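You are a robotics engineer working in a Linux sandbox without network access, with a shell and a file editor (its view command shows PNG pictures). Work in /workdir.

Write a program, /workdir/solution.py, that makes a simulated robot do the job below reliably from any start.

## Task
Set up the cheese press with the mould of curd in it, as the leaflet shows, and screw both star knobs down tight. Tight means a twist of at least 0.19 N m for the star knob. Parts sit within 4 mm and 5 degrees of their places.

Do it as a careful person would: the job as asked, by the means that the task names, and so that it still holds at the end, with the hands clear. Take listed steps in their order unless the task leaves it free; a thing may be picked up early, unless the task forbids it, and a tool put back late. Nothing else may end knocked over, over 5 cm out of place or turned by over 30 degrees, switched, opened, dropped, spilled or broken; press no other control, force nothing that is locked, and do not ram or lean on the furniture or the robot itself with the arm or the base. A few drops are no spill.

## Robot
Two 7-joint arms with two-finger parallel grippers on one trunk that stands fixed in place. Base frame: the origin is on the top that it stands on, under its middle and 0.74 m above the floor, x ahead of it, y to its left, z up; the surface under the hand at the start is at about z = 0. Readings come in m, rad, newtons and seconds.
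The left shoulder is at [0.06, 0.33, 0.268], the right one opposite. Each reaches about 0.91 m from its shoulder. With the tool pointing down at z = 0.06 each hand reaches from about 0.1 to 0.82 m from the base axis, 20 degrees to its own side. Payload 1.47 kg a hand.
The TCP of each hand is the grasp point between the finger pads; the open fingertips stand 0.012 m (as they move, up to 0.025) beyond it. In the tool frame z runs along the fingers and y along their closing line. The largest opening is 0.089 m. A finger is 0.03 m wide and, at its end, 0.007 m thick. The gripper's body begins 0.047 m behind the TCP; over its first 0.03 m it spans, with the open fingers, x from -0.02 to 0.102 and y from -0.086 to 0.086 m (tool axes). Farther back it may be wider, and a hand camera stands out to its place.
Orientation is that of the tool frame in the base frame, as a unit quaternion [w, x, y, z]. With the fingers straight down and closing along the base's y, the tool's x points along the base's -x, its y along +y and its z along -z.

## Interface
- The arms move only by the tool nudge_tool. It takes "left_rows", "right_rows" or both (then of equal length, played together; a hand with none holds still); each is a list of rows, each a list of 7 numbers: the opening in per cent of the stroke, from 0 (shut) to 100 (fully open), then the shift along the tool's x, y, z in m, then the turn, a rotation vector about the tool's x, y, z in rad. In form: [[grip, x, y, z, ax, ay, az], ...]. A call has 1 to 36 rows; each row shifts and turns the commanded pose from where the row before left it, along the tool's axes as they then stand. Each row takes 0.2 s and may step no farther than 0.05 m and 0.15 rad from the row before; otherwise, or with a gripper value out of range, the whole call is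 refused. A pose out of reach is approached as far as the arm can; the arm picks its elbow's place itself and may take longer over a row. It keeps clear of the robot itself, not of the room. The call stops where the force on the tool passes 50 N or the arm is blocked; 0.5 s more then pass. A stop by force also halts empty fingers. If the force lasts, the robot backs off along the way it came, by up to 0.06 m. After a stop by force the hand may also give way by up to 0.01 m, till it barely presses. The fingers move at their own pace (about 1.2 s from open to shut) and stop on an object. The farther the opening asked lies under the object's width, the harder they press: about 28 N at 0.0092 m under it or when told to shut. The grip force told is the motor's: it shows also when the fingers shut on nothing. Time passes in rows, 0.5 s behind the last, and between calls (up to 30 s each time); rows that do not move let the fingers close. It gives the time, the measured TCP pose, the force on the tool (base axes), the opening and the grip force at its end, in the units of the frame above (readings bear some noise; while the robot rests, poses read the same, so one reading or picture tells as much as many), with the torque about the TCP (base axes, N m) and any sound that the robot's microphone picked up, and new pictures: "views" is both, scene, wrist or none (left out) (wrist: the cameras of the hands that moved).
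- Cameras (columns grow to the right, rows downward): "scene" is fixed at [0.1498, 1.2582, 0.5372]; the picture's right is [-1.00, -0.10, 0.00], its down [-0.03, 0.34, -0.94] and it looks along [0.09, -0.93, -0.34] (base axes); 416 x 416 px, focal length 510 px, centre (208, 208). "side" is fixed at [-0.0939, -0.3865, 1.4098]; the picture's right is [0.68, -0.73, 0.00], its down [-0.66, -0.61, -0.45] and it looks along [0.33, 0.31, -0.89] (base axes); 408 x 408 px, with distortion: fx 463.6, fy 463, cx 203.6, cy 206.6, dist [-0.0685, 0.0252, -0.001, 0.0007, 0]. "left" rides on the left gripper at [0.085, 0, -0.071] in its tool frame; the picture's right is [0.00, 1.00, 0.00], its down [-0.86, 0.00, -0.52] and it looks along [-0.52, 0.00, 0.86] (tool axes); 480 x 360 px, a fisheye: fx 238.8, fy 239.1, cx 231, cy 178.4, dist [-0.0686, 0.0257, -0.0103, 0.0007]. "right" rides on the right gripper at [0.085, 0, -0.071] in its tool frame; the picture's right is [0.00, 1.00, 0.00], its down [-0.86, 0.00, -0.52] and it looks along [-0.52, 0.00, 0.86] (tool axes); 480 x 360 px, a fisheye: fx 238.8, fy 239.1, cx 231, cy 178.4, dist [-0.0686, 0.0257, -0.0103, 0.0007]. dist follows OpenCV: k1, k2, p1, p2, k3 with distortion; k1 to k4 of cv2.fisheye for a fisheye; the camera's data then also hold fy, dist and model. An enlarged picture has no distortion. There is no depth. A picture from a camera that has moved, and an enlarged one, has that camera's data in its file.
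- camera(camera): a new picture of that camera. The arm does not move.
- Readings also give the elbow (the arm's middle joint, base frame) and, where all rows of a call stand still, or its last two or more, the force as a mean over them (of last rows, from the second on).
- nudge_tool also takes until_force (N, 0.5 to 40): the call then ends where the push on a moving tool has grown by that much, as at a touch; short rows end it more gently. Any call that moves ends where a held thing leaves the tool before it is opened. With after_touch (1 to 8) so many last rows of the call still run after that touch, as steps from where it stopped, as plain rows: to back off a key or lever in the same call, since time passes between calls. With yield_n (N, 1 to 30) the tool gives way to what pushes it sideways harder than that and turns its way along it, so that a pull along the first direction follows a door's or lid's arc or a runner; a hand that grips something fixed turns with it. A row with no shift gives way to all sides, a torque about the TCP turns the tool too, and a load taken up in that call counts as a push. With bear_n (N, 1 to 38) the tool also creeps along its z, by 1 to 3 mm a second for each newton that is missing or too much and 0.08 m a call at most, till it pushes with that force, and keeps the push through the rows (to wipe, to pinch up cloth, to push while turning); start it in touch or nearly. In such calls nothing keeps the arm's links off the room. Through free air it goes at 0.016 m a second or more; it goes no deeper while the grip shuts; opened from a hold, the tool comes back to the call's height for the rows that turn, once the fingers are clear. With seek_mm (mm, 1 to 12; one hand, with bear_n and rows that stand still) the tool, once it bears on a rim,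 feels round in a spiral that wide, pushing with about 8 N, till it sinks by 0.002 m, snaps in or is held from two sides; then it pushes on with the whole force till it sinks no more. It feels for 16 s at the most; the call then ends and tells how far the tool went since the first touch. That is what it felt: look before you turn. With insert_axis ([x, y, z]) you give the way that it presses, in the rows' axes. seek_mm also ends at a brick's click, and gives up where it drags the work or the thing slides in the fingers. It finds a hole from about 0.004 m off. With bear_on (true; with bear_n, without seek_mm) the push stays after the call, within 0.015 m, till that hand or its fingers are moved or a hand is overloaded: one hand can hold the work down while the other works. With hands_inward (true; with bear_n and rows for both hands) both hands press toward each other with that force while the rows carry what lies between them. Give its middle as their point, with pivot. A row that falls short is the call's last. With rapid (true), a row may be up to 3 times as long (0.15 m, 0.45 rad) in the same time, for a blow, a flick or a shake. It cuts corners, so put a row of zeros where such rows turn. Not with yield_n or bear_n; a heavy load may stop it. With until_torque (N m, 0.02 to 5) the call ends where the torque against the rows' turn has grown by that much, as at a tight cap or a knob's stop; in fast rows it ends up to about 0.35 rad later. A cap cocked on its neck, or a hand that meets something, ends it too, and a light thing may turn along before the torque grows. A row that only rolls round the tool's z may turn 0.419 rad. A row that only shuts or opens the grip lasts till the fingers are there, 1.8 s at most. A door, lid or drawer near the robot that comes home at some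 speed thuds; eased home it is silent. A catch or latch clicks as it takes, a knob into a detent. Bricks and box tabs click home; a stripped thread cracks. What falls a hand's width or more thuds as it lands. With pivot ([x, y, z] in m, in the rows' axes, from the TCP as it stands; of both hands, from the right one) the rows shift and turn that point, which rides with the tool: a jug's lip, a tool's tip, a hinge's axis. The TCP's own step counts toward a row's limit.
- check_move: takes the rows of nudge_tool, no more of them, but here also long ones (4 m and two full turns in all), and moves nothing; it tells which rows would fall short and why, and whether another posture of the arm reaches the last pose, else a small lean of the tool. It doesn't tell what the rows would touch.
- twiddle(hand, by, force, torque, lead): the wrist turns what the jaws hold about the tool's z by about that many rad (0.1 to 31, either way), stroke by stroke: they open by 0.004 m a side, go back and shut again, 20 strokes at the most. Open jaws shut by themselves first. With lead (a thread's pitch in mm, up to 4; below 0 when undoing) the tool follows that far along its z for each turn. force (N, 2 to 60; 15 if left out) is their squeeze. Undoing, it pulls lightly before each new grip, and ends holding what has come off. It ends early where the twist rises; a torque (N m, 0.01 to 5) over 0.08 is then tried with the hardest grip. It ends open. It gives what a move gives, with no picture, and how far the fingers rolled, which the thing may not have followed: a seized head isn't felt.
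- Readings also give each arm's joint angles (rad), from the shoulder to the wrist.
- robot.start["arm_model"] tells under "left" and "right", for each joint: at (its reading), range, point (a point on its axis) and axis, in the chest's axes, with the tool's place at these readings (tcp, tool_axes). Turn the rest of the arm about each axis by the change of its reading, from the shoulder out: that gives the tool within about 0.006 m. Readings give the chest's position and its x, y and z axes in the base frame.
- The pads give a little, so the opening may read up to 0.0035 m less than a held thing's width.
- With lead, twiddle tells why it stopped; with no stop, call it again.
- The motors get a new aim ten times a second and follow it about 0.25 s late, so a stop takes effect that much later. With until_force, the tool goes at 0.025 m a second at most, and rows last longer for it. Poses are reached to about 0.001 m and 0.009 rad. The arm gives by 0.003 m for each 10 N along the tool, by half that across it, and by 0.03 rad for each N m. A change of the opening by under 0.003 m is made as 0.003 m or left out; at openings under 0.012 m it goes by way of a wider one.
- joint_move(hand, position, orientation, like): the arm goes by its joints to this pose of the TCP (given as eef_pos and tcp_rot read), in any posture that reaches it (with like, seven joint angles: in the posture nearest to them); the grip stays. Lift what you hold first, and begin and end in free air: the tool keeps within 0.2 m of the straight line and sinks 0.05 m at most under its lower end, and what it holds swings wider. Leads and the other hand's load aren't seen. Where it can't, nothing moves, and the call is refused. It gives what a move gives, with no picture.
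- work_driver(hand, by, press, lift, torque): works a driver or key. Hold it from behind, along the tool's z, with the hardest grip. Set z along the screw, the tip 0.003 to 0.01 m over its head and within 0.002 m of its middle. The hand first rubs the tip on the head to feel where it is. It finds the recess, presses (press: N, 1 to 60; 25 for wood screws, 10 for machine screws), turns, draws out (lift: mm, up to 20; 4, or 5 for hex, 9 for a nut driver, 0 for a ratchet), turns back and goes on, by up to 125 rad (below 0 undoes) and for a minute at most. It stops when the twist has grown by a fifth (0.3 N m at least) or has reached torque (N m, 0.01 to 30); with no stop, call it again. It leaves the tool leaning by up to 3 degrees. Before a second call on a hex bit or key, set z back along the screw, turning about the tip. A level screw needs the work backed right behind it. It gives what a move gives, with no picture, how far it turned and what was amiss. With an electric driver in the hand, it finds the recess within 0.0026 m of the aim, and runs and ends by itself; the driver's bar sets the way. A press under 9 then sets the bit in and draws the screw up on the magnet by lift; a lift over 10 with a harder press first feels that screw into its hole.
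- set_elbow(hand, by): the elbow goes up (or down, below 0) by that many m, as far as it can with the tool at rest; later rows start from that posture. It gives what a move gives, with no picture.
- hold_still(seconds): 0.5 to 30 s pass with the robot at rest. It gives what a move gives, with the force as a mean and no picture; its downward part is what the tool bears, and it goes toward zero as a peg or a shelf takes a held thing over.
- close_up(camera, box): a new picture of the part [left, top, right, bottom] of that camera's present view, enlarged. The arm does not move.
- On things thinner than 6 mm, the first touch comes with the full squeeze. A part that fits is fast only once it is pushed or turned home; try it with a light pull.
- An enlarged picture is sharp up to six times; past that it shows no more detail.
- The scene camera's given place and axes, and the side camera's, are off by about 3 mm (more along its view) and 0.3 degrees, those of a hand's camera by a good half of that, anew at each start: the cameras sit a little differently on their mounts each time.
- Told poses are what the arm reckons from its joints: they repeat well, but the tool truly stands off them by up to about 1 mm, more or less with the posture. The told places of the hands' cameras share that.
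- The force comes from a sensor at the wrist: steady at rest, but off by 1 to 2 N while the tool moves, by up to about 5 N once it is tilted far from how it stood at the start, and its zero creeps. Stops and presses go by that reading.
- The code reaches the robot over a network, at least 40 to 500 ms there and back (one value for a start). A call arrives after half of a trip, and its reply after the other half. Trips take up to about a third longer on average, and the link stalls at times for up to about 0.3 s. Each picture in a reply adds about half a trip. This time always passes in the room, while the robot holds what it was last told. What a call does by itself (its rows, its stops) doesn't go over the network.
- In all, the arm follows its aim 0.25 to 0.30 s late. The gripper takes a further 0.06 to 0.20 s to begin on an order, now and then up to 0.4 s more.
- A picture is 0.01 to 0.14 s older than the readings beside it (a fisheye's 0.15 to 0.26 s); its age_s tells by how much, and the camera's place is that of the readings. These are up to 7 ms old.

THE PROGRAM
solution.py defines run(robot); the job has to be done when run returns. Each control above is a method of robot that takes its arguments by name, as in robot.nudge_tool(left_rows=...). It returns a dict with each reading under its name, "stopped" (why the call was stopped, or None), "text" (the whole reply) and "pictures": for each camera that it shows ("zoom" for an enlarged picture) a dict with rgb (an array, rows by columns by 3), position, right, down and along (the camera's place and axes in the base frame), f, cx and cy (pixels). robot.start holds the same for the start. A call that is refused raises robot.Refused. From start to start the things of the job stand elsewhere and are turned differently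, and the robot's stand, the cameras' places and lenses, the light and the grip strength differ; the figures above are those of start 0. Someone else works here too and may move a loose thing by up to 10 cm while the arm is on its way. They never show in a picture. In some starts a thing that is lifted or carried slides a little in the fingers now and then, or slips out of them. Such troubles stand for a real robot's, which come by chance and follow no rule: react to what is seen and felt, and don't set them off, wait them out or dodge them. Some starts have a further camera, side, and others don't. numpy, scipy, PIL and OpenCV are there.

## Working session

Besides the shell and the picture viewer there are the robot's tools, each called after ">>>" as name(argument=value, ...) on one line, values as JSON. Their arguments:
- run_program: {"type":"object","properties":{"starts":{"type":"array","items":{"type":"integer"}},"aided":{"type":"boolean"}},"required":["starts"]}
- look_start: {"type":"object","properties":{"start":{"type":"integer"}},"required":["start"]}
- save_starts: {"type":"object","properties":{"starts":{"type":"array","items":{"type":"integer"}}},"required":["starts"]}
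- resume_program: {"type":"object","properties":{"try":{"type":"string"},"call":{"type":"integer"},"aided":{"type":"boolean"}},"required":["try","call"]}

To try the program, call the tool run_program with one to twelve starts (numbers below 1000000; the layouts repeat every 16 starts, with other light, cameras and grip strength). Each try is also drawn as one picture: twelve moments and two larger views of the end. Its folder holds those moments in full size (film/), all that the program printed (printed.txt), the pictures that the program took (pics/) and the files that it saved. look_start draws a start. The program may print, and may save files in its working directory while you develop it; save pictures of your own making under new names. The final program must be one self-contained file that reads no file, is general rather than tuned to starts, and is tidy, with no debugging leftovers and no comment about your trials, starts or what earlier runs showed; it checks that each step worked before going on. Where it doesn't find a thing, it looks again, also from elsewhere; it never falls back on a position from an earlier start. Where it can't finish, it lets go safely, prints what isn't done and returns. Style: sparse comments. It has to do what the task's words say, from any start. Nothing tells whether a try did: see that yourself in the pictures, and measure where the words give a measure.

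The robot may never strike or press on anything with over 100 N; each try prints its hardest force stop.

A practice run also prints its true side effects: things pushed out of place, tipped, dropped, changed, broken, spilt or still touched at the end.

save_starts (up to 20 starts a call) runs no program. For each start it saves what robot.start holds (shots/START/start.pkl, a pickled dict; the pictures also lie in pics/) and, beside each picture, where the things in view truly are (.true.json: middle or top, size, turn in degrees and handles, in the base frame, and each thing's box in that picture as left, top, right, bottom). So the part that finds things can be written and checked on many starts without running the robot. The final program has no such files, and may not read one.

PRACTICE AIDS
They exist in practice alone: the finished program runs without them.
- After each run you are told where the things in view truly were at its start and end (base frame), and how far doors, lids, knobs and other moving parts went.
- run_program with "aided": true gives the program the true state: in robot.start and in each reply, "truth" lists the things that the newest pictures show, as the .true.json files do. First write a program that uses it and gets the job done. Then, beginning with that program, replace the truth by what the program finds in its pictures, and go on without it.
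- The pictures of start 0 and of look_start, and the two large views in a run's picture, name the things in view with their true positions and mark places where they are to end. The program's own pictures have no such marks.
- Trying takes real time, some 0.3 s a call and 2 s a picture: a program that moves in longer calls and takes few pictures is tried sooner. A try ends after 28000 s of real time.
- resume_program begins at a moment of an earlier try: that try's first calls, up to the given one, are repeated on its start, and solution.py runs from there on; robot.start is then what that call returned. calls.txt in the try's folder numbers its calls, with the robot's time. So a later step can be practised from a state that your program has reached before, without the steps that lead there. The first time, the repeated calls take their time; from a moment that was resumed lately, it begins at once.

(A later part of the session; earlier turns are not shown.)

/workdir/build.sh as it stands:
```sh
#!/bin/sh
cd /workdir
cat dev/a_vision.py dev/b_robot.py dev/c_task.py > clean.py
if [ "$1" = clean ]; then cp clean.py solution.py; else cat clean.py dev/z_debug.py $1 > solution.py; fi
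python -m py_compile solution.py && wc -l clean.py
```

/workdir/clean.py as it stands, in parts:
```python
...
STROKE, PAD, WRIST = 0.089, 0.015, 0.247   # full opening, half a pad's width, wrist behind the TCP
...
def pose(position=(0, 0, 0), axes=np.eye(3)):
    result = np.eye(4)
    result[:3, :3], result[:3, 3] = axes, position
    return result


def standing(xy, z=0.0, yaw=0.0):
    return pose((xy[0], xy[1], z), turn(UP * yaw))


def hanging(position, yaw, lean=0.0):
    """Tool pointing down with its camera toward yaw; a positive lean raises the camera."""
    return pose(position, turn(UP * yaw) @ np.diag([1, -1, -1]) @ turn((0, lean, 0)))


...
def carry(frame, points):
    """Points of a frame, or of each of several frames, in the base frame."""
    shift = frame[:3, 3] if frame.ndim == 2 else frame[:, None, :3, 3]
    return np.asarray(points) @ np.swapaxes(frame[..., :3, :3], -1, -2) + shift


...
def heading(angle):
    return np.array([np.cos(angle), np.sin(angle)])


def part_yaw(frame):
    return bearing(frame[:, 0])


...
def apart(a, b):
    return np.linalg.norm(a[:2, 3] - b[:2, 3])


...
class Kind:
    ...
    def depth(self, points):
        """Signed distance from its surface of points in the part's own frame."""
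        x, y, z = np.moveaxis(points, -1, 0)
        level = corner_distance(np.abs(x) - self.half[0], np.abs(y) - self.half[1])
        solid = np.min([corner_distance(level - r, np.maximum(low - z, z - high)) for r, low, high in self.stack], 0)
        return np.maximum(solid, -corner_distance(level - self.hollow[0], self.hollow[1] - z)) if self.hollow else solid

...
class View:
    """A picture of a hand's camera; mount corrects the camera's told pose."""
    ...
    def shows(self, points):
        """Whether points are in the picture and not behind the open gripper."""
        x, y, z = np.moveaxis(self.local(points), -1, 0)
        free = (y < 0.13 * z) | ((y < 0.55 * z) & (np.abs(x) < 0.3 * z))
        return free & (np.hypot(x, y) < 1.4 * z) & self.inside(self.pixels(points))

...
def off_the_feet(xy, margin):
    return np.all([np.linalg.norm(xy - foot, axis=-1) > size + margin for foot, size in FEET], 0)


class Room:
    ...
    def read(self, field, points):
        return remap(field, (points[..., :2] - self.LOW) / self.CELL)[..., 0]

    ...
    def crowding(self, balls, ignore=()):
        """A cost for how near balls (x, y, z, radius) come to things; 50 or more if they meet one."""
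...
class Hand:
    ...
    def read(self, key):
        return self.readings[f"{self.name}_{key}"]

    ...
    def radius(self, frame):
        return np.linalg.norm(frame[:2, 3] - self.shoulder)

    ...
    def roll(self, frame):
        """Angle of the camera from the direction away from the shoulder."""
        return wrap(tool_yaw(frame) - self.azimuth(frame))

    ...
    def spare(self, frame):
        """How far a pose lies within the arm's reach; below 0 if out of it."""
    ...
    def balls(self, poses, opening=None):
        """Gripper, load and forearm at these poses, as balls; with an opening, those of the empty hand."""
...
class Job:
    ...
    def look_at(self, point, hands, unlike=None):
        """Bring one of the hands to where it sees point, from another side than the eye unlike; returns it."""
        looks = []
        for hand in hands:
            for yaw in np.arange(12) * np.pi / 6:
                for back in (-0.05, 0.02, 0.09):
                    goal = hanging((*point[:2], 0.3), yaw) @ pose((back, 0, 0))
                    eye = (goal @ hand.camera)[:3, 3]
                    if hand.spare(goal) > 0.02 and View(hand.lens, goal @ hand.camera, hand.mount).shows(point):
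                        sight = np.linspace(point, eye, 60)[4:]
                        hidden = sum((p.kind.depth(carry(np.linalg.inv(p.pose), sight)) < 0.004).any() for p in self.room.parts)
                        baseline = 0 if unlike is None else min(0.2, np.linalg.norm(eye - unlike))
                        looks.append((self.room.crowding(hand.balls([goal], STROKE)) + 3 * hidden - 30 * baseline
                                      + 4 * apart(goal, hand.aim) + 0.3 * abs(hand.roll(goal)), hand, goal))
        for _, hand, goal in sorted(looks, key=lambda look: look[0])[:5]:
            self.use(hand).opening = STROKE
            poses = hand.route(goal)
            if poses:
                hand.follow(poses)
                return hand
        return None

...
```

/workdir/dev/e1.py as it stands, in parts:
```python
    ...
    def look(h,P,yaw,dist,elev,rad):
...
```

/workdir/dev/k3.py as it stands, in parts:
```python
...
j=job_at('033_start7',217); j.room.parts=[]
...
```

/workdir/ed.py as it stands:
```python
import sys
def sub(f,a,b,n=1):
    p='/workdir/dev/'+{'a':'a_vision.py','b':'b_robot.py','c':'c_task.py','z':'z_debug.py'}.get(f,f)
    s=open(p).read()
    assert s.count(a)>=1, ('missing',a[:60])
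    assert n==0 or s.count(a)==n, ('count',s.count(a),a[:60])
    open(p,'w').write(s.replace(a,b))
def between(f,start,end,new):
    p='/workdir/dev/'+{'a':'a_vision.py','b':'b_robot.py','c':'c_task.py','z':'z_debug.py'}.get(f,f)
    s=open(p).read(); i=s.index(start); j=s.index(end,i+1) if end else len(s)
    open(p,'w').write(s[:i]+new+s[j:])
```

View /workdir/m.png

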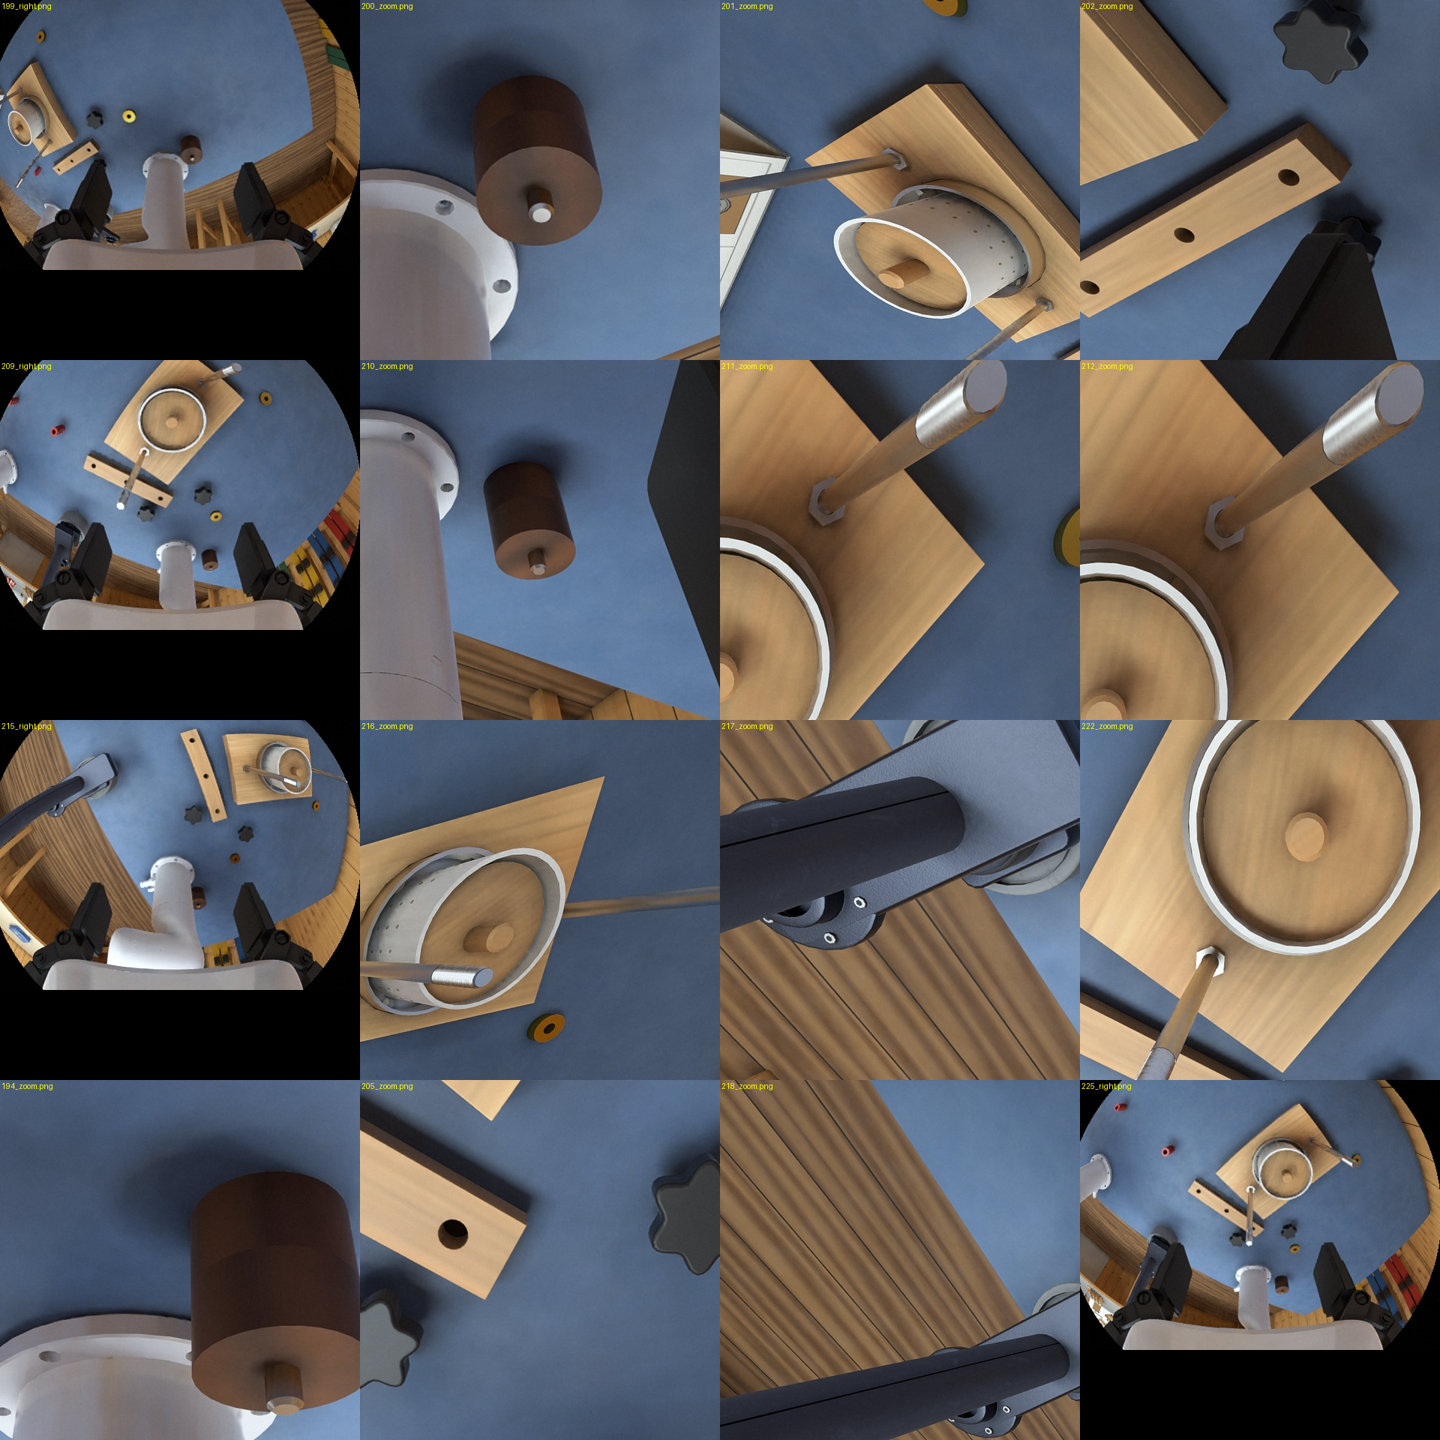

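```bash
cd /workdir && sed -n 1,45p dev/kin.py
```

```text
import os; os.environ['OMP_NUM_THREADS'] = os.environ['OPENBLAS_NUM_THREADS'] = '1'
exec(open('/workdir/dev/off.py').read())
import io, contextlib, time, traceback, collections
from multiprocessing import Pool
cv2.setNumThreads(0)
STATES = [f for f in sorted(glob.glob('/workdir/runs/04[03]_*/state_*.pkl') + glob.glob('/workdir/runs/053_*/state_*.pkl')) if '155' not in f.split('/')[-2] and '148' not in f.split('/')[-2]]
def rest(j, kind, f):
    if kind.reversible and f[2, 2] < 0: f = f @ about_middle(kind, turn([(np.pi, 0, 0)]), 0)[0]
    f = j.room.dropped(kind, rested(kind, f)[None], 0.0)[0]
    if f[2, 2] > 0.9999: return standing(f[:2, 3], f[2, 3], part_yaw(f))
    return f if kind.period else f @ standing((0, 0), 0, bearing(-f[2]))
def case(seed, verbose=False):
    rng = np.random.default_rng(seed)
    while True:
        f = STATES[rng.integers(len(STATES))]; st = pickle.load(open(f, 'rb'))
        n = sum(i is not None for i in st['seats'])
        if not any(h['load'] for h in st['hands']) and n < 11 and len(st['parts']) == 14 and (seed < 100000 or n in (5, 6)): break
    run, call = f.split('/')[-2], int(re.findall(r'state_(\d+)', f)[0])
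    j = job_at(run, call); P = j.room.parts
    for s, i in zip(j.seats, st['seats']): s.part = None if i is None else P[i]; s.done = i is not None
    seat = j.seats[n]; kind = seat.kind
    loose = [p for p in P if p.kind is kind and not p.placed]
    part = loose[rng.integers(len(loose))]; P.remove(part)
    for p in loose:
        if p is not part: p.placed = True
    tilts = {SPRING: (90, 90, 0), WASHER: (0, 0, 0, 90), KNOB: (0, 0, 62, 180), PUSHER: (0, 90)}.get(kind, (0,))
    while True:
        t = rng.random(); xy = (1 - t) * part.pose[:2, 3] + t * j.base.pose[:2, 3] + rng.normal(0, 0.1 if kind is SPRING else 0.05, 2)
        fr = rest(j, kind, standing(xy, 0, rng.uniform(0, 6.28)) @ pose(axes=turn((0, np.radians(rng.choice(tilts)), 0))) @ standing((0, 0), 0, np.pi / 2))
        if seed >= 100000:
            k = rng.integers(4); half = (0.12, 0.082)[k % 2]; other = (0.082, 0.12)[k % 2]
            f0 = j.base.pose @ standing((0, 0), 0, k * np.pi / 2) @ pose((half + 0.011 + rng.uniform(0.0002, 0.003), rng.uniform(-other, other), 0))
            if np.linalg.norm(f0[:2, 3] - part.pose[:2, 3]) > apart(j.base.pose, part.pose): continue
            fr = rest(j, kind, f0 @ pose(axes=turn((np.pi / 2, 0, 0))) @ pose(-kind.middle))
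        rims = carry(fr, kind.rims[:, :3])
        if off_the_feet(rims[:, :2], 0).all() and all(p.distance(rims).min() > 0 and p.distance(fr[:3, 3]) > 0 for p in P) and min(l.min() for l, _ in j.room.walls(rims)) > 0.0: break
    T = {'truth': fr}; ev = []
    def wire(h):
        h.readings[f'{h.name}_joint angles'] = [0] * 7
        def set_tcp(p):
            h.aim = p; h.readings[f'{h.name}_eef_pos'] = p[:3, 3]; h.readings[f'{h.name}_tcp_rot'] = np.roll(Rotation.from_matrix(p[:3, :3]).as_quat(), 1)
        set_tcp(h.aim)
        def play(poses, **o):
            for a, b in zip([h.aim, *poses], poses):
                assert np.linalg.norm((a - b)[:3, 3]) <= 0.05, 'long row'
```

```bash
cd /workdir && sed -n 45,89p dev/kin.py; cat dev/off.py
```

```text
                assert np.linalg.norm((a - b)[:3, 3]) <= 0.05, 'long row'
            if poses: set_tcp(poses[-1])
        h.play, h.lift_elbow, h.holds = play, lambda: None, lambda kind=None: True
        h.reaches = lambda poses: min(map(h.spare, poses)) > -0.02
        h.unwind = lambda g: set_tcp(g) or True
        h.sight = lambda k, g, *a: (g, 1.0, None)
        lg, tk = h.let_go, None
        def let_go():
            T['truth'] = rest(j, h.load, h.tcp @ h.held); lg()
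        h.let_go = let_go
        def put_down():
            ev.append('put'); let_go(); h.go(backed(h.aim, 0.06), 0.008)
        h.put_down = put_down
    for h in j.hands: wire(h)
    def hunt(s):
        if j.look_at(T['truth'][:3, 3], j.hands) is None: ev.append('nolook')
        P[:] = P; j.room.parts.append(Part(kind, T['truth'])); ev.append('hunt%d' % round(np.degrees(np.arccos(np.clip(T['truth'][2, 2], -1, 1)))))
    j.hunt, j.inspect, j.relocate, j.centre = hunt, lambda h: True, lambda: None, lambda p: None
    j.calibrate = lambda h: setattr(h, 'base', j.base.pose)
    sh = j.shove
    def shove(p):
        T['truth'] = p.pose; sh(p); ev.append('shove'); T['truth'] = pose((*(j.last_seen - p.pose[:3, 3])[:2], 0)) @ p.pose
    j.shove = shove
    tk = j.take
    def take(h, p, w):
        T['truth'] = p.pose; tk(h, p, w); ev.append('take' + h.name[0])
    j.take = take
    j.insert = j.start_thread = lambda h, s, place: h.go(h.bringing(place)) or place
    j.screw = lambda h, s: setattr(s, 'done', True)
    globals()['lug_bearing'] = lambda v, f: part_yaw(f)
    out = io.StringIO()
    try:
        with contextlib.redirect_stdout(out): j.persist(j.complete, seat)
        ok = True
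    except Trouble: ok = False
    except Exception: ok = False; out.write(traceback.format_exc())
    ms = collections.Counter(l[8:] for l in out.getvalue().split('\n') if l)
    if verbose: return j, fr, ev, ms
    return seed, ok, run, call, kind.name, fr[:2, 3].round(3).tolist(), ' '.join(ev[:10]), dict(ms)
if __name__ == '__main__':
    a, b = map(int, sys.argv[1:3]); n = 0
    for r in Pool(2).imap_unordered(case, range(a, b)):
        n += 1
        if not r[1] or r[-1]: print(*r, flush=True)
    print('done', n)
exec(open('/workdir/dev/geo.py').read())
class Fake:
    class Refused(Exception): pass
    def __init__(s, start): s.start = pickle.load(open(f'/workdir/shots/{start % 48}/start.pkl','rb'))
def job_at(run, call):
    st = pickle.load(open(f'/workdir/runs/{run}/state_{call}.pkl','rb'))
    j = Job(Fake(int(run.split('start')[1])))
    j.room.bare = np.unpackbits(st["bare"])[:j.room.bare.size].reshape(j.room.bare.shape) > 0
    P = j.room.parts = [Part(KINDS[n], p, pl) for n, p, pl in st["parts"]]
    j.base, *j.posts = [P[i] for i in st["posts"]]; j.last_seen = st["last_seen"]
    j.room.note(j.hands[0].view(j.hands[0].lens))
    for h, d in zip(j.hands, st["hands"]): h.__dict__.update(d); h.load = d["load"] and KINDS[d["load"]]; h.reaches = lambda p: True
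    return j
def plot(j, name, marks=(), box=((-0.1,-0.8),(0.85,0.8))):
    pts = grid(*box, 0.002); r = j.room
    img = np.full(pts.shape, 235, np.uint8)
    img[r.read(r.to_wall, pts) < 0] = (120,120,120); img[r.read(r.to_leaflet, pts) < 0] = (200,200,120)
    for p in r.parts: img[p.distance(pts) < 0] = (60,110,180)
    for f, s in FEET: img[np.linalg.norm(pts[...,:2]-f,axis=2) < s] = 0
    for xy, c in marks: img[np.linalg.norm(pts[...,:2]-xy[:2],axis=2) < 0.005] = c
    cv2.imwrite(name, img.transpose(1,0,2)[::-1,::-1])
```

```bash
cd /workdir && python - <<'EOF'
s=open('dev/kin.py').read()
s=s.replace("(seed < 100000 or n in (5, 6))","(seed < 100000 or seed >= 200000 or n in (5, 6))")
s=s.replace("        if seed >= 100000:\n","        if seed >= 200000:\n            fr = standing(part.pose[:2, 3] + rng.uniform(0.04, 0.1) * heading(rng.uniform(0, 6.28)), 0, part_yaw(part.pose) + rng.uniform(-0.5, 0.5))\n        elif seed >= 100000:\n")
s=s.replace("""        if j.look_at(T['truth'][:3, 3], j.hands) is None: ev.append('nolook')
""","""        m = carry(T['truth'], kind.middle); h = j.look_at(m, j.hands)
        if h is None: print('Mishap: NOLOOK', round(min(h.radius(T['truth']) for h in j.hands), 3))
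        else:
            e = (h.aim @ h.camera)[:3, 3]
            if j.look_at(m, [h], e) is None or np.linalg.norm((h.aim @ h.camera)[:3, 3] - e) < 0.05: print('Mishap: NOSECOND', round(h.radius(T['truth']), 3), round(np.linalg.norm((h.aim @ h.camera)[:3, 3] - e), 3))
""")
open('dev/kin.py','w').write(s)
EOF
nproc; time timeout 560 python dev/kin.py 200000 200200 2>&1 | cut -c1-230
```

```text
2
200019 True 053_start144 256 press spring [0.104, 0.393] hunt0 takel takel {'NOLOOK 0.077': 1}
200056 True 053_start153 272 press spring [0.146, 0.313] hunt0 takel takel {'NOLOOK 0.088': 1}
200063 True 040_start120 385 thrust washer [0.062, -0.237] hunt0 taker taker {'NOLOOK 0.093': 1}
200065 True 053_start153 339 thrust washer [0.138, -0.27] hunt0 taker taker {'NOLOOK 0.098': 1}
200071 True 040_start125 333 thrust washer [0.137, -0.382] hunt0 taker taker {'NOLOOK 0.093': 1}
200098 True 043_start140 238 press spring [0.138, 0.32] hunt0 takel takel {'NOLOOK 0.078': 1}
200099 True 043_start140 214 press spring [0.141, 0.295] hunt0 takel takel {'NOLOOK 0.088': 1}
200111 True 040_start128 280 press spring [0.141, 0.288] hunt0 takel takel {'NOLOOK 0.091': 1}
200115 True 043_start134 320 press spring [0.146, 0.288] hunt0 takel taker {'NOLOOK 0.096': 1}
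200117 True 053_start151 394 star knob [0.094, -0.231] hunt0 taker taker {'NOLOOK 0.105': 1}
200124 True 040_start121 231 press spring [0.148, 0.363] hunt0 takel takel {'NOLOOK 0.094': 1}
200156 True 043_start142 394 star knob [0.112, -0.176] hunt0 taker taker {'NOSECOND 0.509 0.0': 1}
200190 True 040_start123 420 press spring [0.079, 0.231] hunt0 takel takel {'NOLOOK 0.101': 1}
200191 True 043_start136 353 press spring [0.104, 0.241] hunt0 takel takel {'NOLOOK 0.099': 1}
200196 True 040_start120 385 thrust washer [0.135, -0.273] hunt0 taker taker {'NOLOOK 0.094': 1}
done 200
real	1m11.346s
user	2m18.973s
sys	0m1.367s
```

```bash
cd /workdir && python - <<'EOF'
from ed import *
between('c','''        looks = []
        for hand in hands:
            for yaw in np.arange(12)''','''        for _, hand, goal in sorted(looks''','''        looks = []
        for hand, yaw, back in product(hands, np.arange(12) * np.pi / 6, (-0.05, 0.02, 0.09, 0.17)):
            goal = hanging((*point[:2], 0.3), yaw) @ pose((back, 0, 0))
            eye = (goal @ hand.camera)[:3, 3]
            if hand.spare(goal) > 0.02 and View(hand.lens, goal @ hand.camera, hand.mount).shows(point):
                sight = np.linspace(point, eye, 60)[4:]
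                hidden = sum((p.kind.depth(carry(np.linalg.inv(p.pose), sight)) < 0.004).any() for p in self.room.parts)
                hidden += 3 * (not off_the_feet(sight[:, :2], -0.01).all())
                baseline = 0 if unlike is None else min(0.2, np.linalg.norm(eye - unlike))
                looks.append((self.room.crowding(hand.balls([goal], STROKE)) + 3 * hidden - 30 * baseline + 3 * (back > 0.1)
                              + 4 * apart(goal, hand.aim) + 0.3 * abs(hand.roll(goal)), hand, goal))
''')
EOF
./build.sh; sed -n 1,12p dev/geo.py; time timeout 560 python dev/kin.py 200000 200800 2>&1 | cut -c1-230
```

```text
1782 clean.py
import sys, glob, json, pickle, re
src=open('/workdir/clean.py').read()
exec(src)
from PIL import Image
np.set_printoptions(precision=3,suppress=True,linewidth=200)
KINDS={k.name:k for k in [*STOCK,POST]}
def load(f):
    d=json.load(open(f[:-4]+'.json')); d={k:(np.array(v) if isinstance(v,list) else v) for k,v in d.items()}
    d['rgb']=np.array(Image.open(f).convert('RGB')); return d
def matches(run):
    M=pickle.load(open(f'{run}/matches.pkl','rb'))
    Z=dict(zip([int(l.split()[0]) for l in open(f'{run}/calls.txt') if 'close_up' in l],sorted(glob.glob(f'{run}/pics/*zoom.png'),key=lambda f:int(f.split('/')[-1].split('_')[0]))))
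200682 True 040_start129 270 press spring [0.479, 0.058] hunt0 shove hunt0 takel {'NOLOOK 0.477': 1}
done 800
real	6m37.989s
user	13m6.698s
sys	0m1.907s
```

```bash
cd /workdir && python - <<'EOF'
from ed import *
sub('c','sorted(looks, key=lambda look: look[0])[:5]','sorted(looks, key=lambda look: look[0])[:12]')
EOF
./build.sh; python dev/kin.py 200682 200683 | cut -c1-200; timeout 400 python dev/kin.py 0 300 | cut -c1-230
```

```text
1782 clean.py
200682 True 040_start129 270 press spring [0.479, 0.058] hunt0 shove hunt0 takel {'NOLOOK 0.477': 1}
done 1
204 True 053_start145 284 press spring [0.73, -0.04] hunt90 taker taker {'NOSECOND 0.765 0.0': 1}
done 300
```

>>> run_program(starts=[179,178,182,183,184,185,186,187,188,189,190,191])

```text
start 179: the program ran to its end; ended at 1117 s after 545 calls; force stops 0; side effects: none; picture: runs/062_start179/film.png
truly, at the start (base frame, m): press base middle [0.407, -0.117, 0.111], turned 172.0 degrees; whey dish middle [0.4, 0.185, 0.012], turned 132.0 degrees; curd mould middle [0.387, -0.448, 0.037], turned -104.0 degrees; follower disc middle [0.147, 0.103, 0.019], turned -4.0 degrees; pusher block middle [0.191, -0.429, 0.032], turned 33.0 degrees; press bar middle [0.228, -0.1, 0.009], turned -90.0 degrees; press spring middle [0.294, 0.323, 0.018], turned 47.0 degrees; thrust washer middle [0.244, -0.344, 0.005], turned -33.0 degrees; press spring middle [0.271, 0.112, 0.018], turned -84.0 degrees; thrust washer middle [0.559, -0.265, 0.005], turned 0.0 degrees; star knob middle [0.171, -0.177, 0.014], turned 5.0 degrees; star knob middle [0.285, -0.27, 0.014], turned 149.0 degrees; leaflet middle [0.632, 0.225, 0.133], turned -83.0 degrees
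truly, at the end (base frame, m): press base middle [0.407, -0.117, 0.111], turned 172.0 degrees; whey dish middle [0.407, -0.117, 0.042], turned 173.0 degrees; curd mould middle [0.407, -0.116, 0.071], turned -81.0 degrees; follower disc middle [0.408, -0.116, 0.103], turned 18.0 degrees; pusher block middle [0.407, -0.116, 0.129], turned -177.0 degrees; press bar middle [0.408, -0.117, 0.159], turned -8.0 degrees; press spring middle [0.32, -0.104, 0.186], turned 9.0 degrees; thrust washer middle [0.32, -0.104, 0.208], turned 21.0 degrees; press spring middle [0.494, -0.129, 0.186], turned -2.0 degrees; thrust washer middle [0.494, -0.129, 0.208], turned 142.0 degrees; star knob middle [0.32, -0.104, 0.228], turned -54.0 degrees; star knob middle [0.494, -0.129, 0.228], turned -100.0 degrees
Mishap: the pusher block has moved
[174 314s] HUNTED pusher block [ 183.22 -507.3     0.    -34.19    0.  ] axis [0. 0. 1.] seated False
Mishap: the right hand stopped: stopped in row 12 (right hand): the held thing left the tool; the commanded pose is now the measur
[195 353s] HUNTED pusher block [ 289.63 -444.88    0.    -75.03    0.  ] axis [0. 0. 1.] seated False
Mishap: the right hand stopped: stopped in row 6 (right hand): the held thing left the tool; the commanded pose is now the measure
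[246 455s] HUNTED press bar [226.07 -92.68   0.   -84.84   0.  ] axis [0. 0. 1.] seated False
The press is set up and both knobs are tight.

start 178: the program ran to its end; ended at 924 s after 529 calls; force stops 0; side effects: none; picture: runs/062_start178/film.png
truly, at the start (base frame, m): press base middle [0.417, -0.052, 0.111], turned 73.0 degrees; whey dish middle [0.32, 0.231, 0.012], turned -112.0 degrees; curd mould middle [0.5, -0.297, 0.037], turned 37.0 degrees; follower disc middle [0.29, 0.466, 0.019], turned 102.0 degrees; pusher block middle [0.286, -0.426, 0.032], turned 86.0 degrees; press bar middle [0.215, -0.051, 0.009], turned -86.0 degrees; press spring middle [0.423, 0.359, 0.018], turned -121.0 degrees; thrust washer middle [0.106, -0.254, 0.005], turned -69.0 degrees; press spring middle [0.208, 0.26, 0.018], turned 177.0 degrees; thrust washer middle [0.197, -0.358, 0.005], turned 25.0 degrees; star knob middle [0.114, 0.013, 0.014], turned 58.0 degrees; star knob middle [0.343, -0.266, 0.014], turned 160.0 degrees; leaflet middle [0.619, 0.333, 0.133], turned -84.0 degrees
truly, at the end (base frame, m): press base middle [0.417, -0.052, 0.111], turned 73.0 degrees; whey dish middle [0.416, -0.052, 0.042], turned 131.0 degrees; curd mould middle [0.417, -0.052, 0.071], turned 107.0 degrees; follower disc middle [0.418, -0.052, 0.103], turned 25.0 degrees; pusher block middle [0.418, -0.052, 0.129], turned 143.0 degrees; press bar middle [0.417, -0.052, 0.159], turned -107.0 degrees; press spring middle [0.392, -0.135, 0.186], turned -31.0 degrees; thrust washer middle [0.443, 0.033, 0.208], turned 151.0 degrees; press spring middle [0.443, 0.033, 0.186], turned 81.0 degrees; thrust washer middle [0.392, -0.136, 0.208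], turned 79.0 degrees; star knob middle [0.443, 0.033, 0.228], turned -154.0 degrees; star knob middle [0.392, -0.136, 0.228], turned -155.0 degrees
Mishap: the left hand stopped: stopped in row 8 (left hand): the held thing left the tool; the commanded pose is now the measured 
[277 452s] HUNTED press spring [302.78 211.1    0.    52.1    0.  ] axis [0. 0. 1.] seated False
The press is set up and both knobs are tight.

start 182: the program ran to its end; ended at 1181 s after 613 calls; force stops 0; side effects: none; picture: runs/062_start182/film.png
truly, at the start (base frame, m): press base middle [0.38, -0.142, 0.111], turned -166.0 degrees; whey dish middle [0.338, 0.123, 0.012], turned -19.0 degrees; curd mould middle [0.343, -0.448, 0.037], turned -143.0 degrees; follower disc middle [0.118, 0.202, 0.019], turned 56.0 degrees; pusher block middle [0.216, -0.457, 0.032], turned -138.0 degrees; press bar middle [0.176, -0.116, 0.009], turned -95.0 degrees; press spring middle [0.22, 0.324, 0.018], turned 14.0 degrees; thrust washer middle [-0.011, -0.256, 0.005], turned -108.0 degrees; press spring middle [0.189, 0.078, 0.018], turned 5.0 degrees; thrust washer middle [0.244, -0.316, 0.005], turned 90.0 degrees; star knob middle [0.097, -0.209, 0.014], turned -115.0 degrees; star knob middle [0.102, -0.134, 0.014], turned -148.0 degrees; leaflet middle [0.551, 0.205, 0.133], turned -91.0 degrees
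truly, at the end (base frame, m): press base middle [0.38, -0.142, 0.111], turned -166.0 degrees; whey dish middle [0.381, -0.142, 0.042], turned -47.0 degrees; curd mould middle [0.38, -0.142, 0.071], turned -115.0 degrees; follower disc middle [0.381, -0.142, 0.103], turned 54.0 degrees; pusher block middle [0.38, -0.142, 0.129], turned -34.0 degrees; press bar middle [0.381, -0.142, 0.159], turned -166.0 degrees; press spring middle [0.465, -0.12, 0.186], turned 67.0 degrees; thrust washer middle [0.465, -0.121, 0.208], turned -80.0 degrees; press spring middle [0.295, -0.163, 0.186], turned -39.0 degrees; thrust washer middle [0.295, -0.163, 0.208], turned 119.0 degrees; star knob middle [0.466, -0.121, 0.228], turned -32.0 degrees; star knob middle [0.295, -0.163, 0.228], turned 147.0 degrees
The press is set up and both knobs are tight.

start 183: the program ran to its end; ended at 988 s after 518 calls; force stops 0; side effects: none; picture: runs/062_start183/film.png
truly, at the start (base frame, m): press base middle [0.361, -0.065, 0.111], turned -101.0 degrees; whey dish middle [0.406, 0.284, 0.012], turned -156.0 degrees; curd mould middle [0.585, -0.28, 0.037], turned 56.0 degrees; follower disc middle [0.254, 0.16, 0.019], turned -84.0 degrees; pusher block middle [0.374, -0.398, 0.032], turned -74.0 degrees; press bar middle [0.136, -0.024, 0.009], turned -80.0 degrees; press spring middle [0.451, 0.131, 0.018], turned -24.0 degrees; thrust washer middle [0.286, -0.251, 0.005], turned -27.0 degrees; press spring middle [0.235, 0.302, 0.018], turned 24.0 degrees; thrust washer middle [0.445, -0.328, 0.005], turned 21.0 degrees; star knob middle [0.517, -0.16, 0.014], turned 24.0 degrees; star knob middle [0.105, -0.191, 0.014], turned 125.0 degrees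; leaflet middle [0.622, 0.218, 0.133], turned -90.0 degrees
truly, at the end (base frame, m): press base middle [0.361, -0.065, 0.111], turned -101.0 degrees; whey dish middle [0.362, -0.066, 0.042], turned 139.0 degrees; curd mould middle [0.362, -0.065, 0.071], turned 136.0 degrees; follower disc middle [0.362, -0.065, 0.103], turned -95.0 degrees; pusher block middle [0.362, -0.065, 0.129], turned -80.0 degrees; press bar middle [0.362, -0.065, 0.159], turned -101.0 degrees; press spring middle [0.345, -0.151, 0.186], turned -154.0 degrees; thrust washer middle [0.378, 0.021, 0.208], turned -112.0 degrees; press spring middle [0.378, 0.021, 0.186], turned -32.0 degrees; thrust washer middle [0.345, -0.151, 0.208], turned 41.0 degrees; star knob middle [0.345, -0.151, 0.228], turned 91.0 degrees; star knob middle [0.378, 0.022, 0.228], turned -132.0 degrees
Mishap: the right hand stopped: stopped in row 5 (right hand): the held thing left the tool; the commanded pose is now the measure
[188 307s] HUNTED pusher block [ 383.18 -370.79    0.    132.72    0.  ] axis [0. 0. 1.] seated False
The press is set up and both knobs are tight.

start 184: the program ran to its end; ended at 985 s after 530 calls; force stops 0; side effects: none; picture: runs/062_start184/film.png
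truly, at the start (base frame, m): press base middle [0.444, -0.085, 0.111], turned -28.0 degrees; whey dish middle [0.347, 0.154, 0.012], turned -87.0 degrees; curd mould middle [0.468, -0.334, 0.037], turned -22.0 degrees; follower disc middle [0.226, 0.314, 0.019], turned 144.0 degrees; pusher block middle [0.311, -0.275, 0.032], turned -119.0 degrees; press bar middle [0.257, -0.058, 0.009], turned -88.0 degrees; press spring middle [0.455, 0.25, 0.018], turned 105.0 degrees; thrust washer middle [0.336, -0.454, 0.005], turned 165.0 degrees; press spring middle [0.163, 0.163, 0.018], turned -46.0 degrees; thrust washer middle [0.094, -0.189, 0.005], turned -68.0 degrees; star knob middle [0.147, 0.048, 0.014], turned -159.0 degrees; star knob middle [0.2, -0.159, 0.014], turned -88.0 degrees; leaflet middle [0.62, 0.367, 0.133], turned -99.0 degrees
truly, at the end (base frame, m): press base middle [0.444, -0.085, 0.111], turned -29.0 degrees; whey dish middle [0.444, -0.085, 0.042], turned -92.0 degrees; curd mould middle [0.444, -0.085, 0.071], turned -51.0 degrees; follower disc middle [0.445, -0.085, 0.103], turned 69.0 degrees; pusher block middle [0.445, -0.084, 0.129], turned -102.0 degrees; press bar middle [0.444, -0.084, 0.159], turned -28.0 degrees; press spring middle [0.521, -0.127, 0.186], turned 140.0 degrees; thrust washer middle [0.521, -0.127, 0.208], turned -43.0 degrees; press spring middle [0.368, -0.043, 0.186], turned 17.0 degrees; thrust washer middle [0.367, -0.043, 0.208], turned -157.0 degrees; star knob middle [0.522, -0.127, 0.228], turned -89.0 degrees; star knob middle [0.367, -0.043, 0.228], turned 45.0 degrees
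The press is set up and both knobs are tight.

start 185: the program ran to its end; ended at 948 s after 489 calls; force stops 0; side effects: none; picture: runs/062_start185/film.png
truly, at the start (base frame, m): press base middle [0.4, -0.028, 0.111], turned 108.0 degrees; whey dish middle [0.453, 0.26, 0.012], turned -8.0 degrees; curd mould middle [0.387, -0.465, 0.037], turned 73.0 degrees; follower disc middle [0.3, 0.192, 0.019], turned 65.0 degrees; pusher block middle [0.344, -0.338, 0.032], turned 69.0 degrees; press bar middle [0.134, 0.15, 0.009], turned -115.0 degrees; press spring middle [0.206, 0.345, 0.018], turned 106.0 degrees; thrust washer middle [0.222, -0.076, 0.005], turned 152.0 degrees; press spring middle [0.276, 0.346, 0.018], turned 87.0 degrees; thrust washer middle [0.199, -0.259, 0.005], turned -133.0 degrees; star knob middle [0.567, -0.256, 0.014], turned -167.0 degrees; star knob middle [0.196, -0.012, 0.014], turned 72.0 degrees; leaflet middle [0.669, 0.314, 0.133], turned -92.0 degrees
truly, at the end (base frame, m): press base middle [0.4, -0.028, 0.111], turned 108.0 degrees; whey dish middle [0.4, -0.028, 0.042], turned -10.0 degrees; curd mould middle [0.401, -0.026, 0.071], turned -164.0 degrees; follower disc middle [0.401, -0.026, 0.103], turned 68.0 degrees; pusher block middle [0.4, -0.027, 0.129], turned 117.0 degrees; press bar middle [0.4, -0.027, 0.159], turned -72.0 degrees; press spring middle [0.374, 0.056, 0.186], turned 71.0 degrees; thrust washer middle [0.427, -0.111, 0.208], turned 141.0 degrees; press spring middle [0.427, -0.111, 0.186], turned 74.0 degrees; thrust washer middle [0.373, 0.056, 0.208], turned 154.0 degrees; star knob middle [0.373, 0.056, 0.228], turned 2.0 degrees; star knob middle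 [0.427, -0.112, 0.228], turned 120.0 degrees
The press is set up and both knobs are tight.

start 186: the program ran to its end; ended at 960 s after 526 calls; force stops 0; side effects: none; picture: runs/062_start186/film.png
truly, at the start (base frame, m): press base middle [0.36, -0.087, 0.111], turned -90.0 degrees; whey dish middle [0.415, 0.241, 0.012], turned -110.0 degrees; curd mould middle [0.376, -0.297, 0.037], turned -79.0 degrees; follower disc middle [0.183, 0.188, 0.019], turned -90.0 degrees; pusher block middle [0.333, -0.443, 0.032], turned -83.0 degrees; press bar middle [0.224, -0.101, 0.009], turned 91.0 degrees; press spring middle [0.33, 0.083, 0.018], turned 8.0 degrees; thrust washer middle [0.181, -0.412, 0.005], turned -56.0 degrees; press spring middle [0.501, -0.182, 0.018], turned 58.0 degrees; thrust washer middle [0.159, -0.121, 0.005], turned 97.0 degrees; star knob middle [0.531, -0.403, 0.014], turned 177.0 degrees; star knob middle [0.075, -0.209, 0.014], turned 112.0 degrees; leaflet middle [0.654, 0.182, 0.133], turned -91.0 degrees
truly, at the end (base frame, m): press base middle [0.36, -0.087, 0.111], turned -90.0 degrees; whey dish middle [0.361, -0.087, 0.042], turned 150.0 degrees; curd mould middle [0.36, -0.087, 0.071], turned -30.0 degrees; follower disc middle [0.36, -0.086, 0.103], turned -89.0 degrees; pusher block middle [0.36, -0.087, 0.129], turned -8.0 degrees; press bar middle [0.36, -0.087, 0.159], turned -90.0 degrees; press spring middle [0.359, 0.001, 0.186], turned 68.0 degrees; thrust washer middle [0.36, 0.002, 0.208], turned -86.0 degrees; press spring middle [0.361, -0.175, 0.186], turned 104.0 degrees; thrust washer middle [0.36, -0.174, 0.208], turned 97.0 degrees; star knob middle [0.361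, -0.175, 0.228], turned -75.0 degrees; star knob middle [0.359, 0.001, 0.228], turned -136.0 degrees
Mishap: the curd mould is not properly in the fingers
[133 180s] HUNTED curd mould [ 306.46 -283.04    0.     27.29    0.  ] axis [0. 0. 1.] seated False
The press is set up and both knobs are tight.

start 187: the program ran to its end; ended at 1220 s after 551 calls; force stops 0; side effects: none; picture: runs/062_start187/film.png
truly, at the start (base frame, m): press base middle [0.359, 0.06, 0.111], turned -87.0 degrees; whey dish middle [0.317, 0.288, 0.012], turned -22.0 degrees; curd mould middle [0.363, -0.191, 0.037], turned 178.0 degrees; follower disc middle [0.32, 0.444, 0.019], turned -106.0 degrees; pusher block middle [0.157, -0.184, 0.032], turned -34.0 degrees; press bar middle [0.131, 0.071, 0.009], turned -83.0 degrees; press spring middle [0.224, 0.161, 0.018], turned 123.0 degrees; thrust washer middle [0.234, 0.03, 0.005], turned 116.0 degrees; press spring middle [0.159, 0.286, 0.018], turned -13.0 degrees; thrust washer middle [0.227, -0.105, 0.005], turned -137.0 degrees; star knob middle [0.496, -0.088, 0.014], turned -157.0 degrees; star knob middle [0.371, -0.39, 0.014], turned 46.0 degrees; leaflet middle [0.6, 0.338, 0.133], turned -97.0 degrees
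truly, at the end (base frame, m): press base middle [0.359, 0.06, 0.111], turned -87.0 degrees; whey dish middle [0.358, 0.059, 0.042], turned -89.0 degrees; curd mould middle [0.359, 0.06, 0.071], turned -103.0 degrees; follower disc middle [0.359, 0.061, 0.103], turned -177.0 degrees; pusher block middle [0.358, 0.06, 0.129], turned -46.0 degrees; press bar middle [0.359, 0.059, 0.159], turned 93.0 degrees; press spring middle [0.363, -0.028, 0.186], turned 41.0 degrees; thrust washer middle [0.355, 0.148, 0.208], turned -122.0 degrees; press spring middle [0.355, 0.147, 0.186], turned -54.0 degrees; thrust washer middle [0.363, -0.028, 0.208], turned -133.0 degrees; star knob middle [0.355, 0.148, 0.228], turned 169.0 degrees; star knob middle [0.363, -0.028, 0.228], turned 166.0 degrees
Mishap: the left hand stopped: stopped in row 13 (left hand): the held thing left the tool; the commanded pose is now the measured
[289 591s] HUNTED press spring [231.18 123.26   0.    50.44   0.  ] axis [0. 0. 1.] seated False
The press is set up and both knobs are tight.

start 188: the program ran to its end; ended at 904 s after 473 calls; force stops 0; side effects: none; picture: runs/062_start188/film.png
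truly, at the start (base frame, m): press base middle [0.352, 0.155, 0.111], turned 5.0 degrees; whey dish middle [0.439, 0.479, 0.012], turned 149.0 degrees; curd mould middle [0.567, -0.041, 0.037], turned 103.0 degrees; follower disc middle [0.201, 0.506, 0.019], turned -87.0 degrees; pusher block middle [0.417, -0.057, 0.032], turned 3.0 degrees; press bar middle [0.13, 0.021, 0.009], turned 103.0 degrees; press spring middle [0.298, 0.439, 0.018], turned -176.0 degrees; thrust washer middle [0.109, 0.204, 0.005], turned 50.0 degrees; press spring middle [0.211, 0.331, 0.018], turned -86.0 degrees; thrust washer middle [0.351, -0.089, 0.005], turned -177.0 degrees; star knob middle [0.268, 0.368, 0.014], turned -172.0 degrees; star knob middle [0.529, 0.142, 0.014], turned 156.0 degrees; leaflet middle [0.656, 0.455, 0.133], turned -87.0 degrees
truly, at the end (base frame, m): press base middle [0.351, 0.155, 0.111], turned 5.0 degrees; whey dish middle [0.352, 0.155, 0.042], turned 125.0 degrees; curd mould middle [0.352, 0.155, 0.071], turned 77.0 degrees; follower disc middle [0.352, 0.155, 0.103], turned -172.0 degrees; pusher block middle [0.352, 0.155, 0.129], turned -22.0 degrees; press bar middle [0.352, 0.155, 0.159], turned -175.0 degrees; press spring middle [0.264, 0.147, 0.186], turned 148.0 degrees; thrust washer middle [0.439, 0.163, 0.208], turned -20.0 degrees; press spring middle [0.439, 0.163, 0.186], turned 130.0 degrees; thrust washer middle [0.264, 0.146, 0.208], turned -126.0 degrees; star knob middle [0.264, 0.147, 0.228], turned -160.0 degrees; star knob middle [0.439, 0.163, 0.228], turned 33.0 degrees
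The press is set up and both knobs are tight.

start 189: the program ran to its end; ended at 1022 s after 570 calls; force stops 0; side effects: none; picture: runs/062_start189/film.png
truly, at the start (base frame, m): press base middle [0.374, -0.059, 0.111], turned -94.0 degrees; whey dish middle [0.419, 0.174, 0.012], turned 93.0 degrees; curd mould middle [0.554, -0.359, 0.037], turned 150.0 degrees; follower disc middle [0.124, -0.027, 0.019], turned -106.0 degrees; pusher block middle [0.35, -0.362, 0.032], turned 112.0 degrees; press bar middle [0.246, -0.105, 0.009], turned -89.0 degrees; press spring middle [0.06, 0.135, 0.018], turned 167.0 degrees; thrust washer middle [0.232, -0.29, 0.005], turned -95.0 degrees; press spring middle [0.291, 0.19, 0.018], turned -126.0 degrees; thrust washer middle [0.222, -0.398, 0.005], turned -140.0 degrees; star knob middle [0.153, -0.183, 0.014], turned 167.0 degrees; star knob middle [0.408, -0.439, 0.014], turned -41.0 degrees; leaflet middle [0.625, 0.249, 0.133], turned -89.0 degrees
truly, at the end (base frame, m): press base middle [0.374, -0.059, 0.111], turned -94.0 degrees; whey dish middle [0.373, -0.059, 0.042], turned 23.0 degrees; curd mould middle [0.375, -0.059, 0.071], turned -124.0 degrees; follower disc middle [0.375, -0.059, 0.103], turned -141.0 degrees; pusher block middle [0.374, -0.059, 0.129], turned 153.0 degrees; press bar middle [0.374, -0.06, 0.159], turned 86.0 degrees; press spring middle [0.381, 0.029, 0.186], turned -178.0 degrees; thrust washer middle [0.368, -0.146, 0.208], turned -53.0 degrees; press spring middle [0.367, -0.147, 0.186], turned -73.0 degrees; thrust washer middle [0.381, 0.028, 0.208], turned -173.0 degrees; star knob middle [0.381, 0.029, 0.228], turned -67.0 degrees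; star knob middle [0.367, -0.147, 0.228], turned 99.0 degrees
[220 351s] HUNTED press bar [ 247.45 -161.      0.    -88.56    0.  ] axis [0. 0. 1.] seated False
The press is set up and both knobs are tight.

start 190: the program ran to its end; ended at 1011 s after 470 calls; force stops 0; side effects: none; picture: runs/062_start190/film.png
truly, at the start (base frame, m): press base middle [0.352, 0.097, 0.111], turned -93.0 degrees; whey dish middle [0.419, 0.306, 0.012], turned -95.0 degrees; curd mould middle [0.42, -0.101, 0.037], turned -100.0 degrees; follower disc middle [0.196, 0.318, 0.019], turned -81.0 degrees; pusher block middle [0.393, -0.297, 0.032], turned 163.0 degrees; press bar middle [0.178, 0.083, 0.009], turned -94.0 degrees; press spring middle [0.293, 0.374, 0.018], turned 116.0 degrees; thrust washer middle [0.317, -0.167, 0.005], turned 155.0 degrees; press spring middle [0.438, 0.43, 0.018], turned -154.0 degrees; thrust washer middle [0.284, -0.257, 0.005], turned 125.0 degrees; star knob middle [0.497, 0.017, 0.014], turned -124.0 degrees; star knob middle [0.151, -0.145, 0.014], turned -169.0 degrees; leaflet middle [0.634, 0.36, 0.133], turned -95.0 degrees
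truly, at the end (base frame, m): press base middle [0.352, 0.097, 0.111], turned -93.0 degrees; whey dish middle [0.353, 0.095, 0.042], turned 147.0 degrees; curd mould middle [0.352, 0.096, 0.071], turned -148.0 degrees; follower disc middle [0.351, 0.096, 0.103], turned -114.0 degrees; pusher block middle [0.352, 0.097, 0.129], turned -155.0 degrees; press bar middle [0.352, 0.096, 0.159], turned 87.0 degrees; press spring middle [0.357, 0.184, 0.186], turned 39.0 degrees; thrust washer middle [0.347, 0.009, 0.208], turned -178.0 degrees; press spring middle [0.347, 0.009, 0.186], turned -146.0 degrees; thrust washer middle [0.357, 0.184, 0.208], turned 135.0 degrees; star knob middle [0.347, 0.009, 0.228], turned -50.0 degrees; star knob middle [0.357, 0.184, 0.228], turned -108.0 degrees
The press is set up and both knobs are tight.

start 191: the program ran to its end; ended at 925 s after 477 calls; force stops 0; side effects: none; picture: runs/062_start191/film.png
truly, at the start (base frame, m): press base middle [0.419, 0.149, 0.111], turned 132.0 degrees; whey dish middle [0.606, 0.282, 0.012], turned -163.0 degrees; curd mould middle [0.307, -0.037, 0.037], turned -163.0 degrees; follower disc middle [0.278, 0.429, 0.019], turned -177.0 degrees; pusher block middle [0.097, 0.204, 0.032], turned -170.0 degrees; press bar middle [0.298, 0.268, 0.009], turned -136.0 degrees; press spring middle [0.496, 0.52, 0.018], turned 126.0 degrees; thrust washer middle [0.104, -0.05, 0.005], turned -20.0 degrees; press spring middle [0.412, 0.391, 0.018], turned -159.0 degrees; thrust washer middle [0.281, -0.194, 0.005], turned -8.0 degrees; star knob middle [0.194, 0.089, 0.014], turned -178.0 degrees; star knob middle [0.151, -0.108, 0.014], turned 140.0 degrees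; leaflet middle [0.795, 0.166, 0.133], turned -133.0 degrees
truly, at the end (base frame, m): press base middle [0.419, 0.149, 0.111], turned 132.0 degrees; whey dish middle [0.419, 0.149, 0.042], turned 132.0 degrees; curd mould middle [0.42, 0.148, 0.071], turned -151.0 degrees; follower disc middle [0.419, 0.149, 0.103], turned 109.0 degrees; pusher block middle [0.418, 0.149, 0.129], turned -102.0 degrees; press bar middle [0.418, 0.15, 0.159], turned 132.0 degrees; press spring middle [0.36, 0.214, 0.186], turned 64.0 degrees; thrust washer middle [0.36, 0.215, 0.208], turned 22.0 degrees; press spring middle [0.477, 0.084, 0.186], turned -70.0 degrees; thrust washer middle [0.478, 0.085, 0.208], turned 66.0 degrees; star knob middle [0.477, 0.084, 0.228], turned -20.0 degrees; star knob middle [0.36, 0.215, 0.228], turned -156.0 degrees
Mishap: the follower disc is not properly in the fingers
[126 199s] HUNTED follower disc [224.99 467.39   0.    25.74   0.  ] axis [0. 0. 1.] seated False
The press is set up and both knobs are tight.
```

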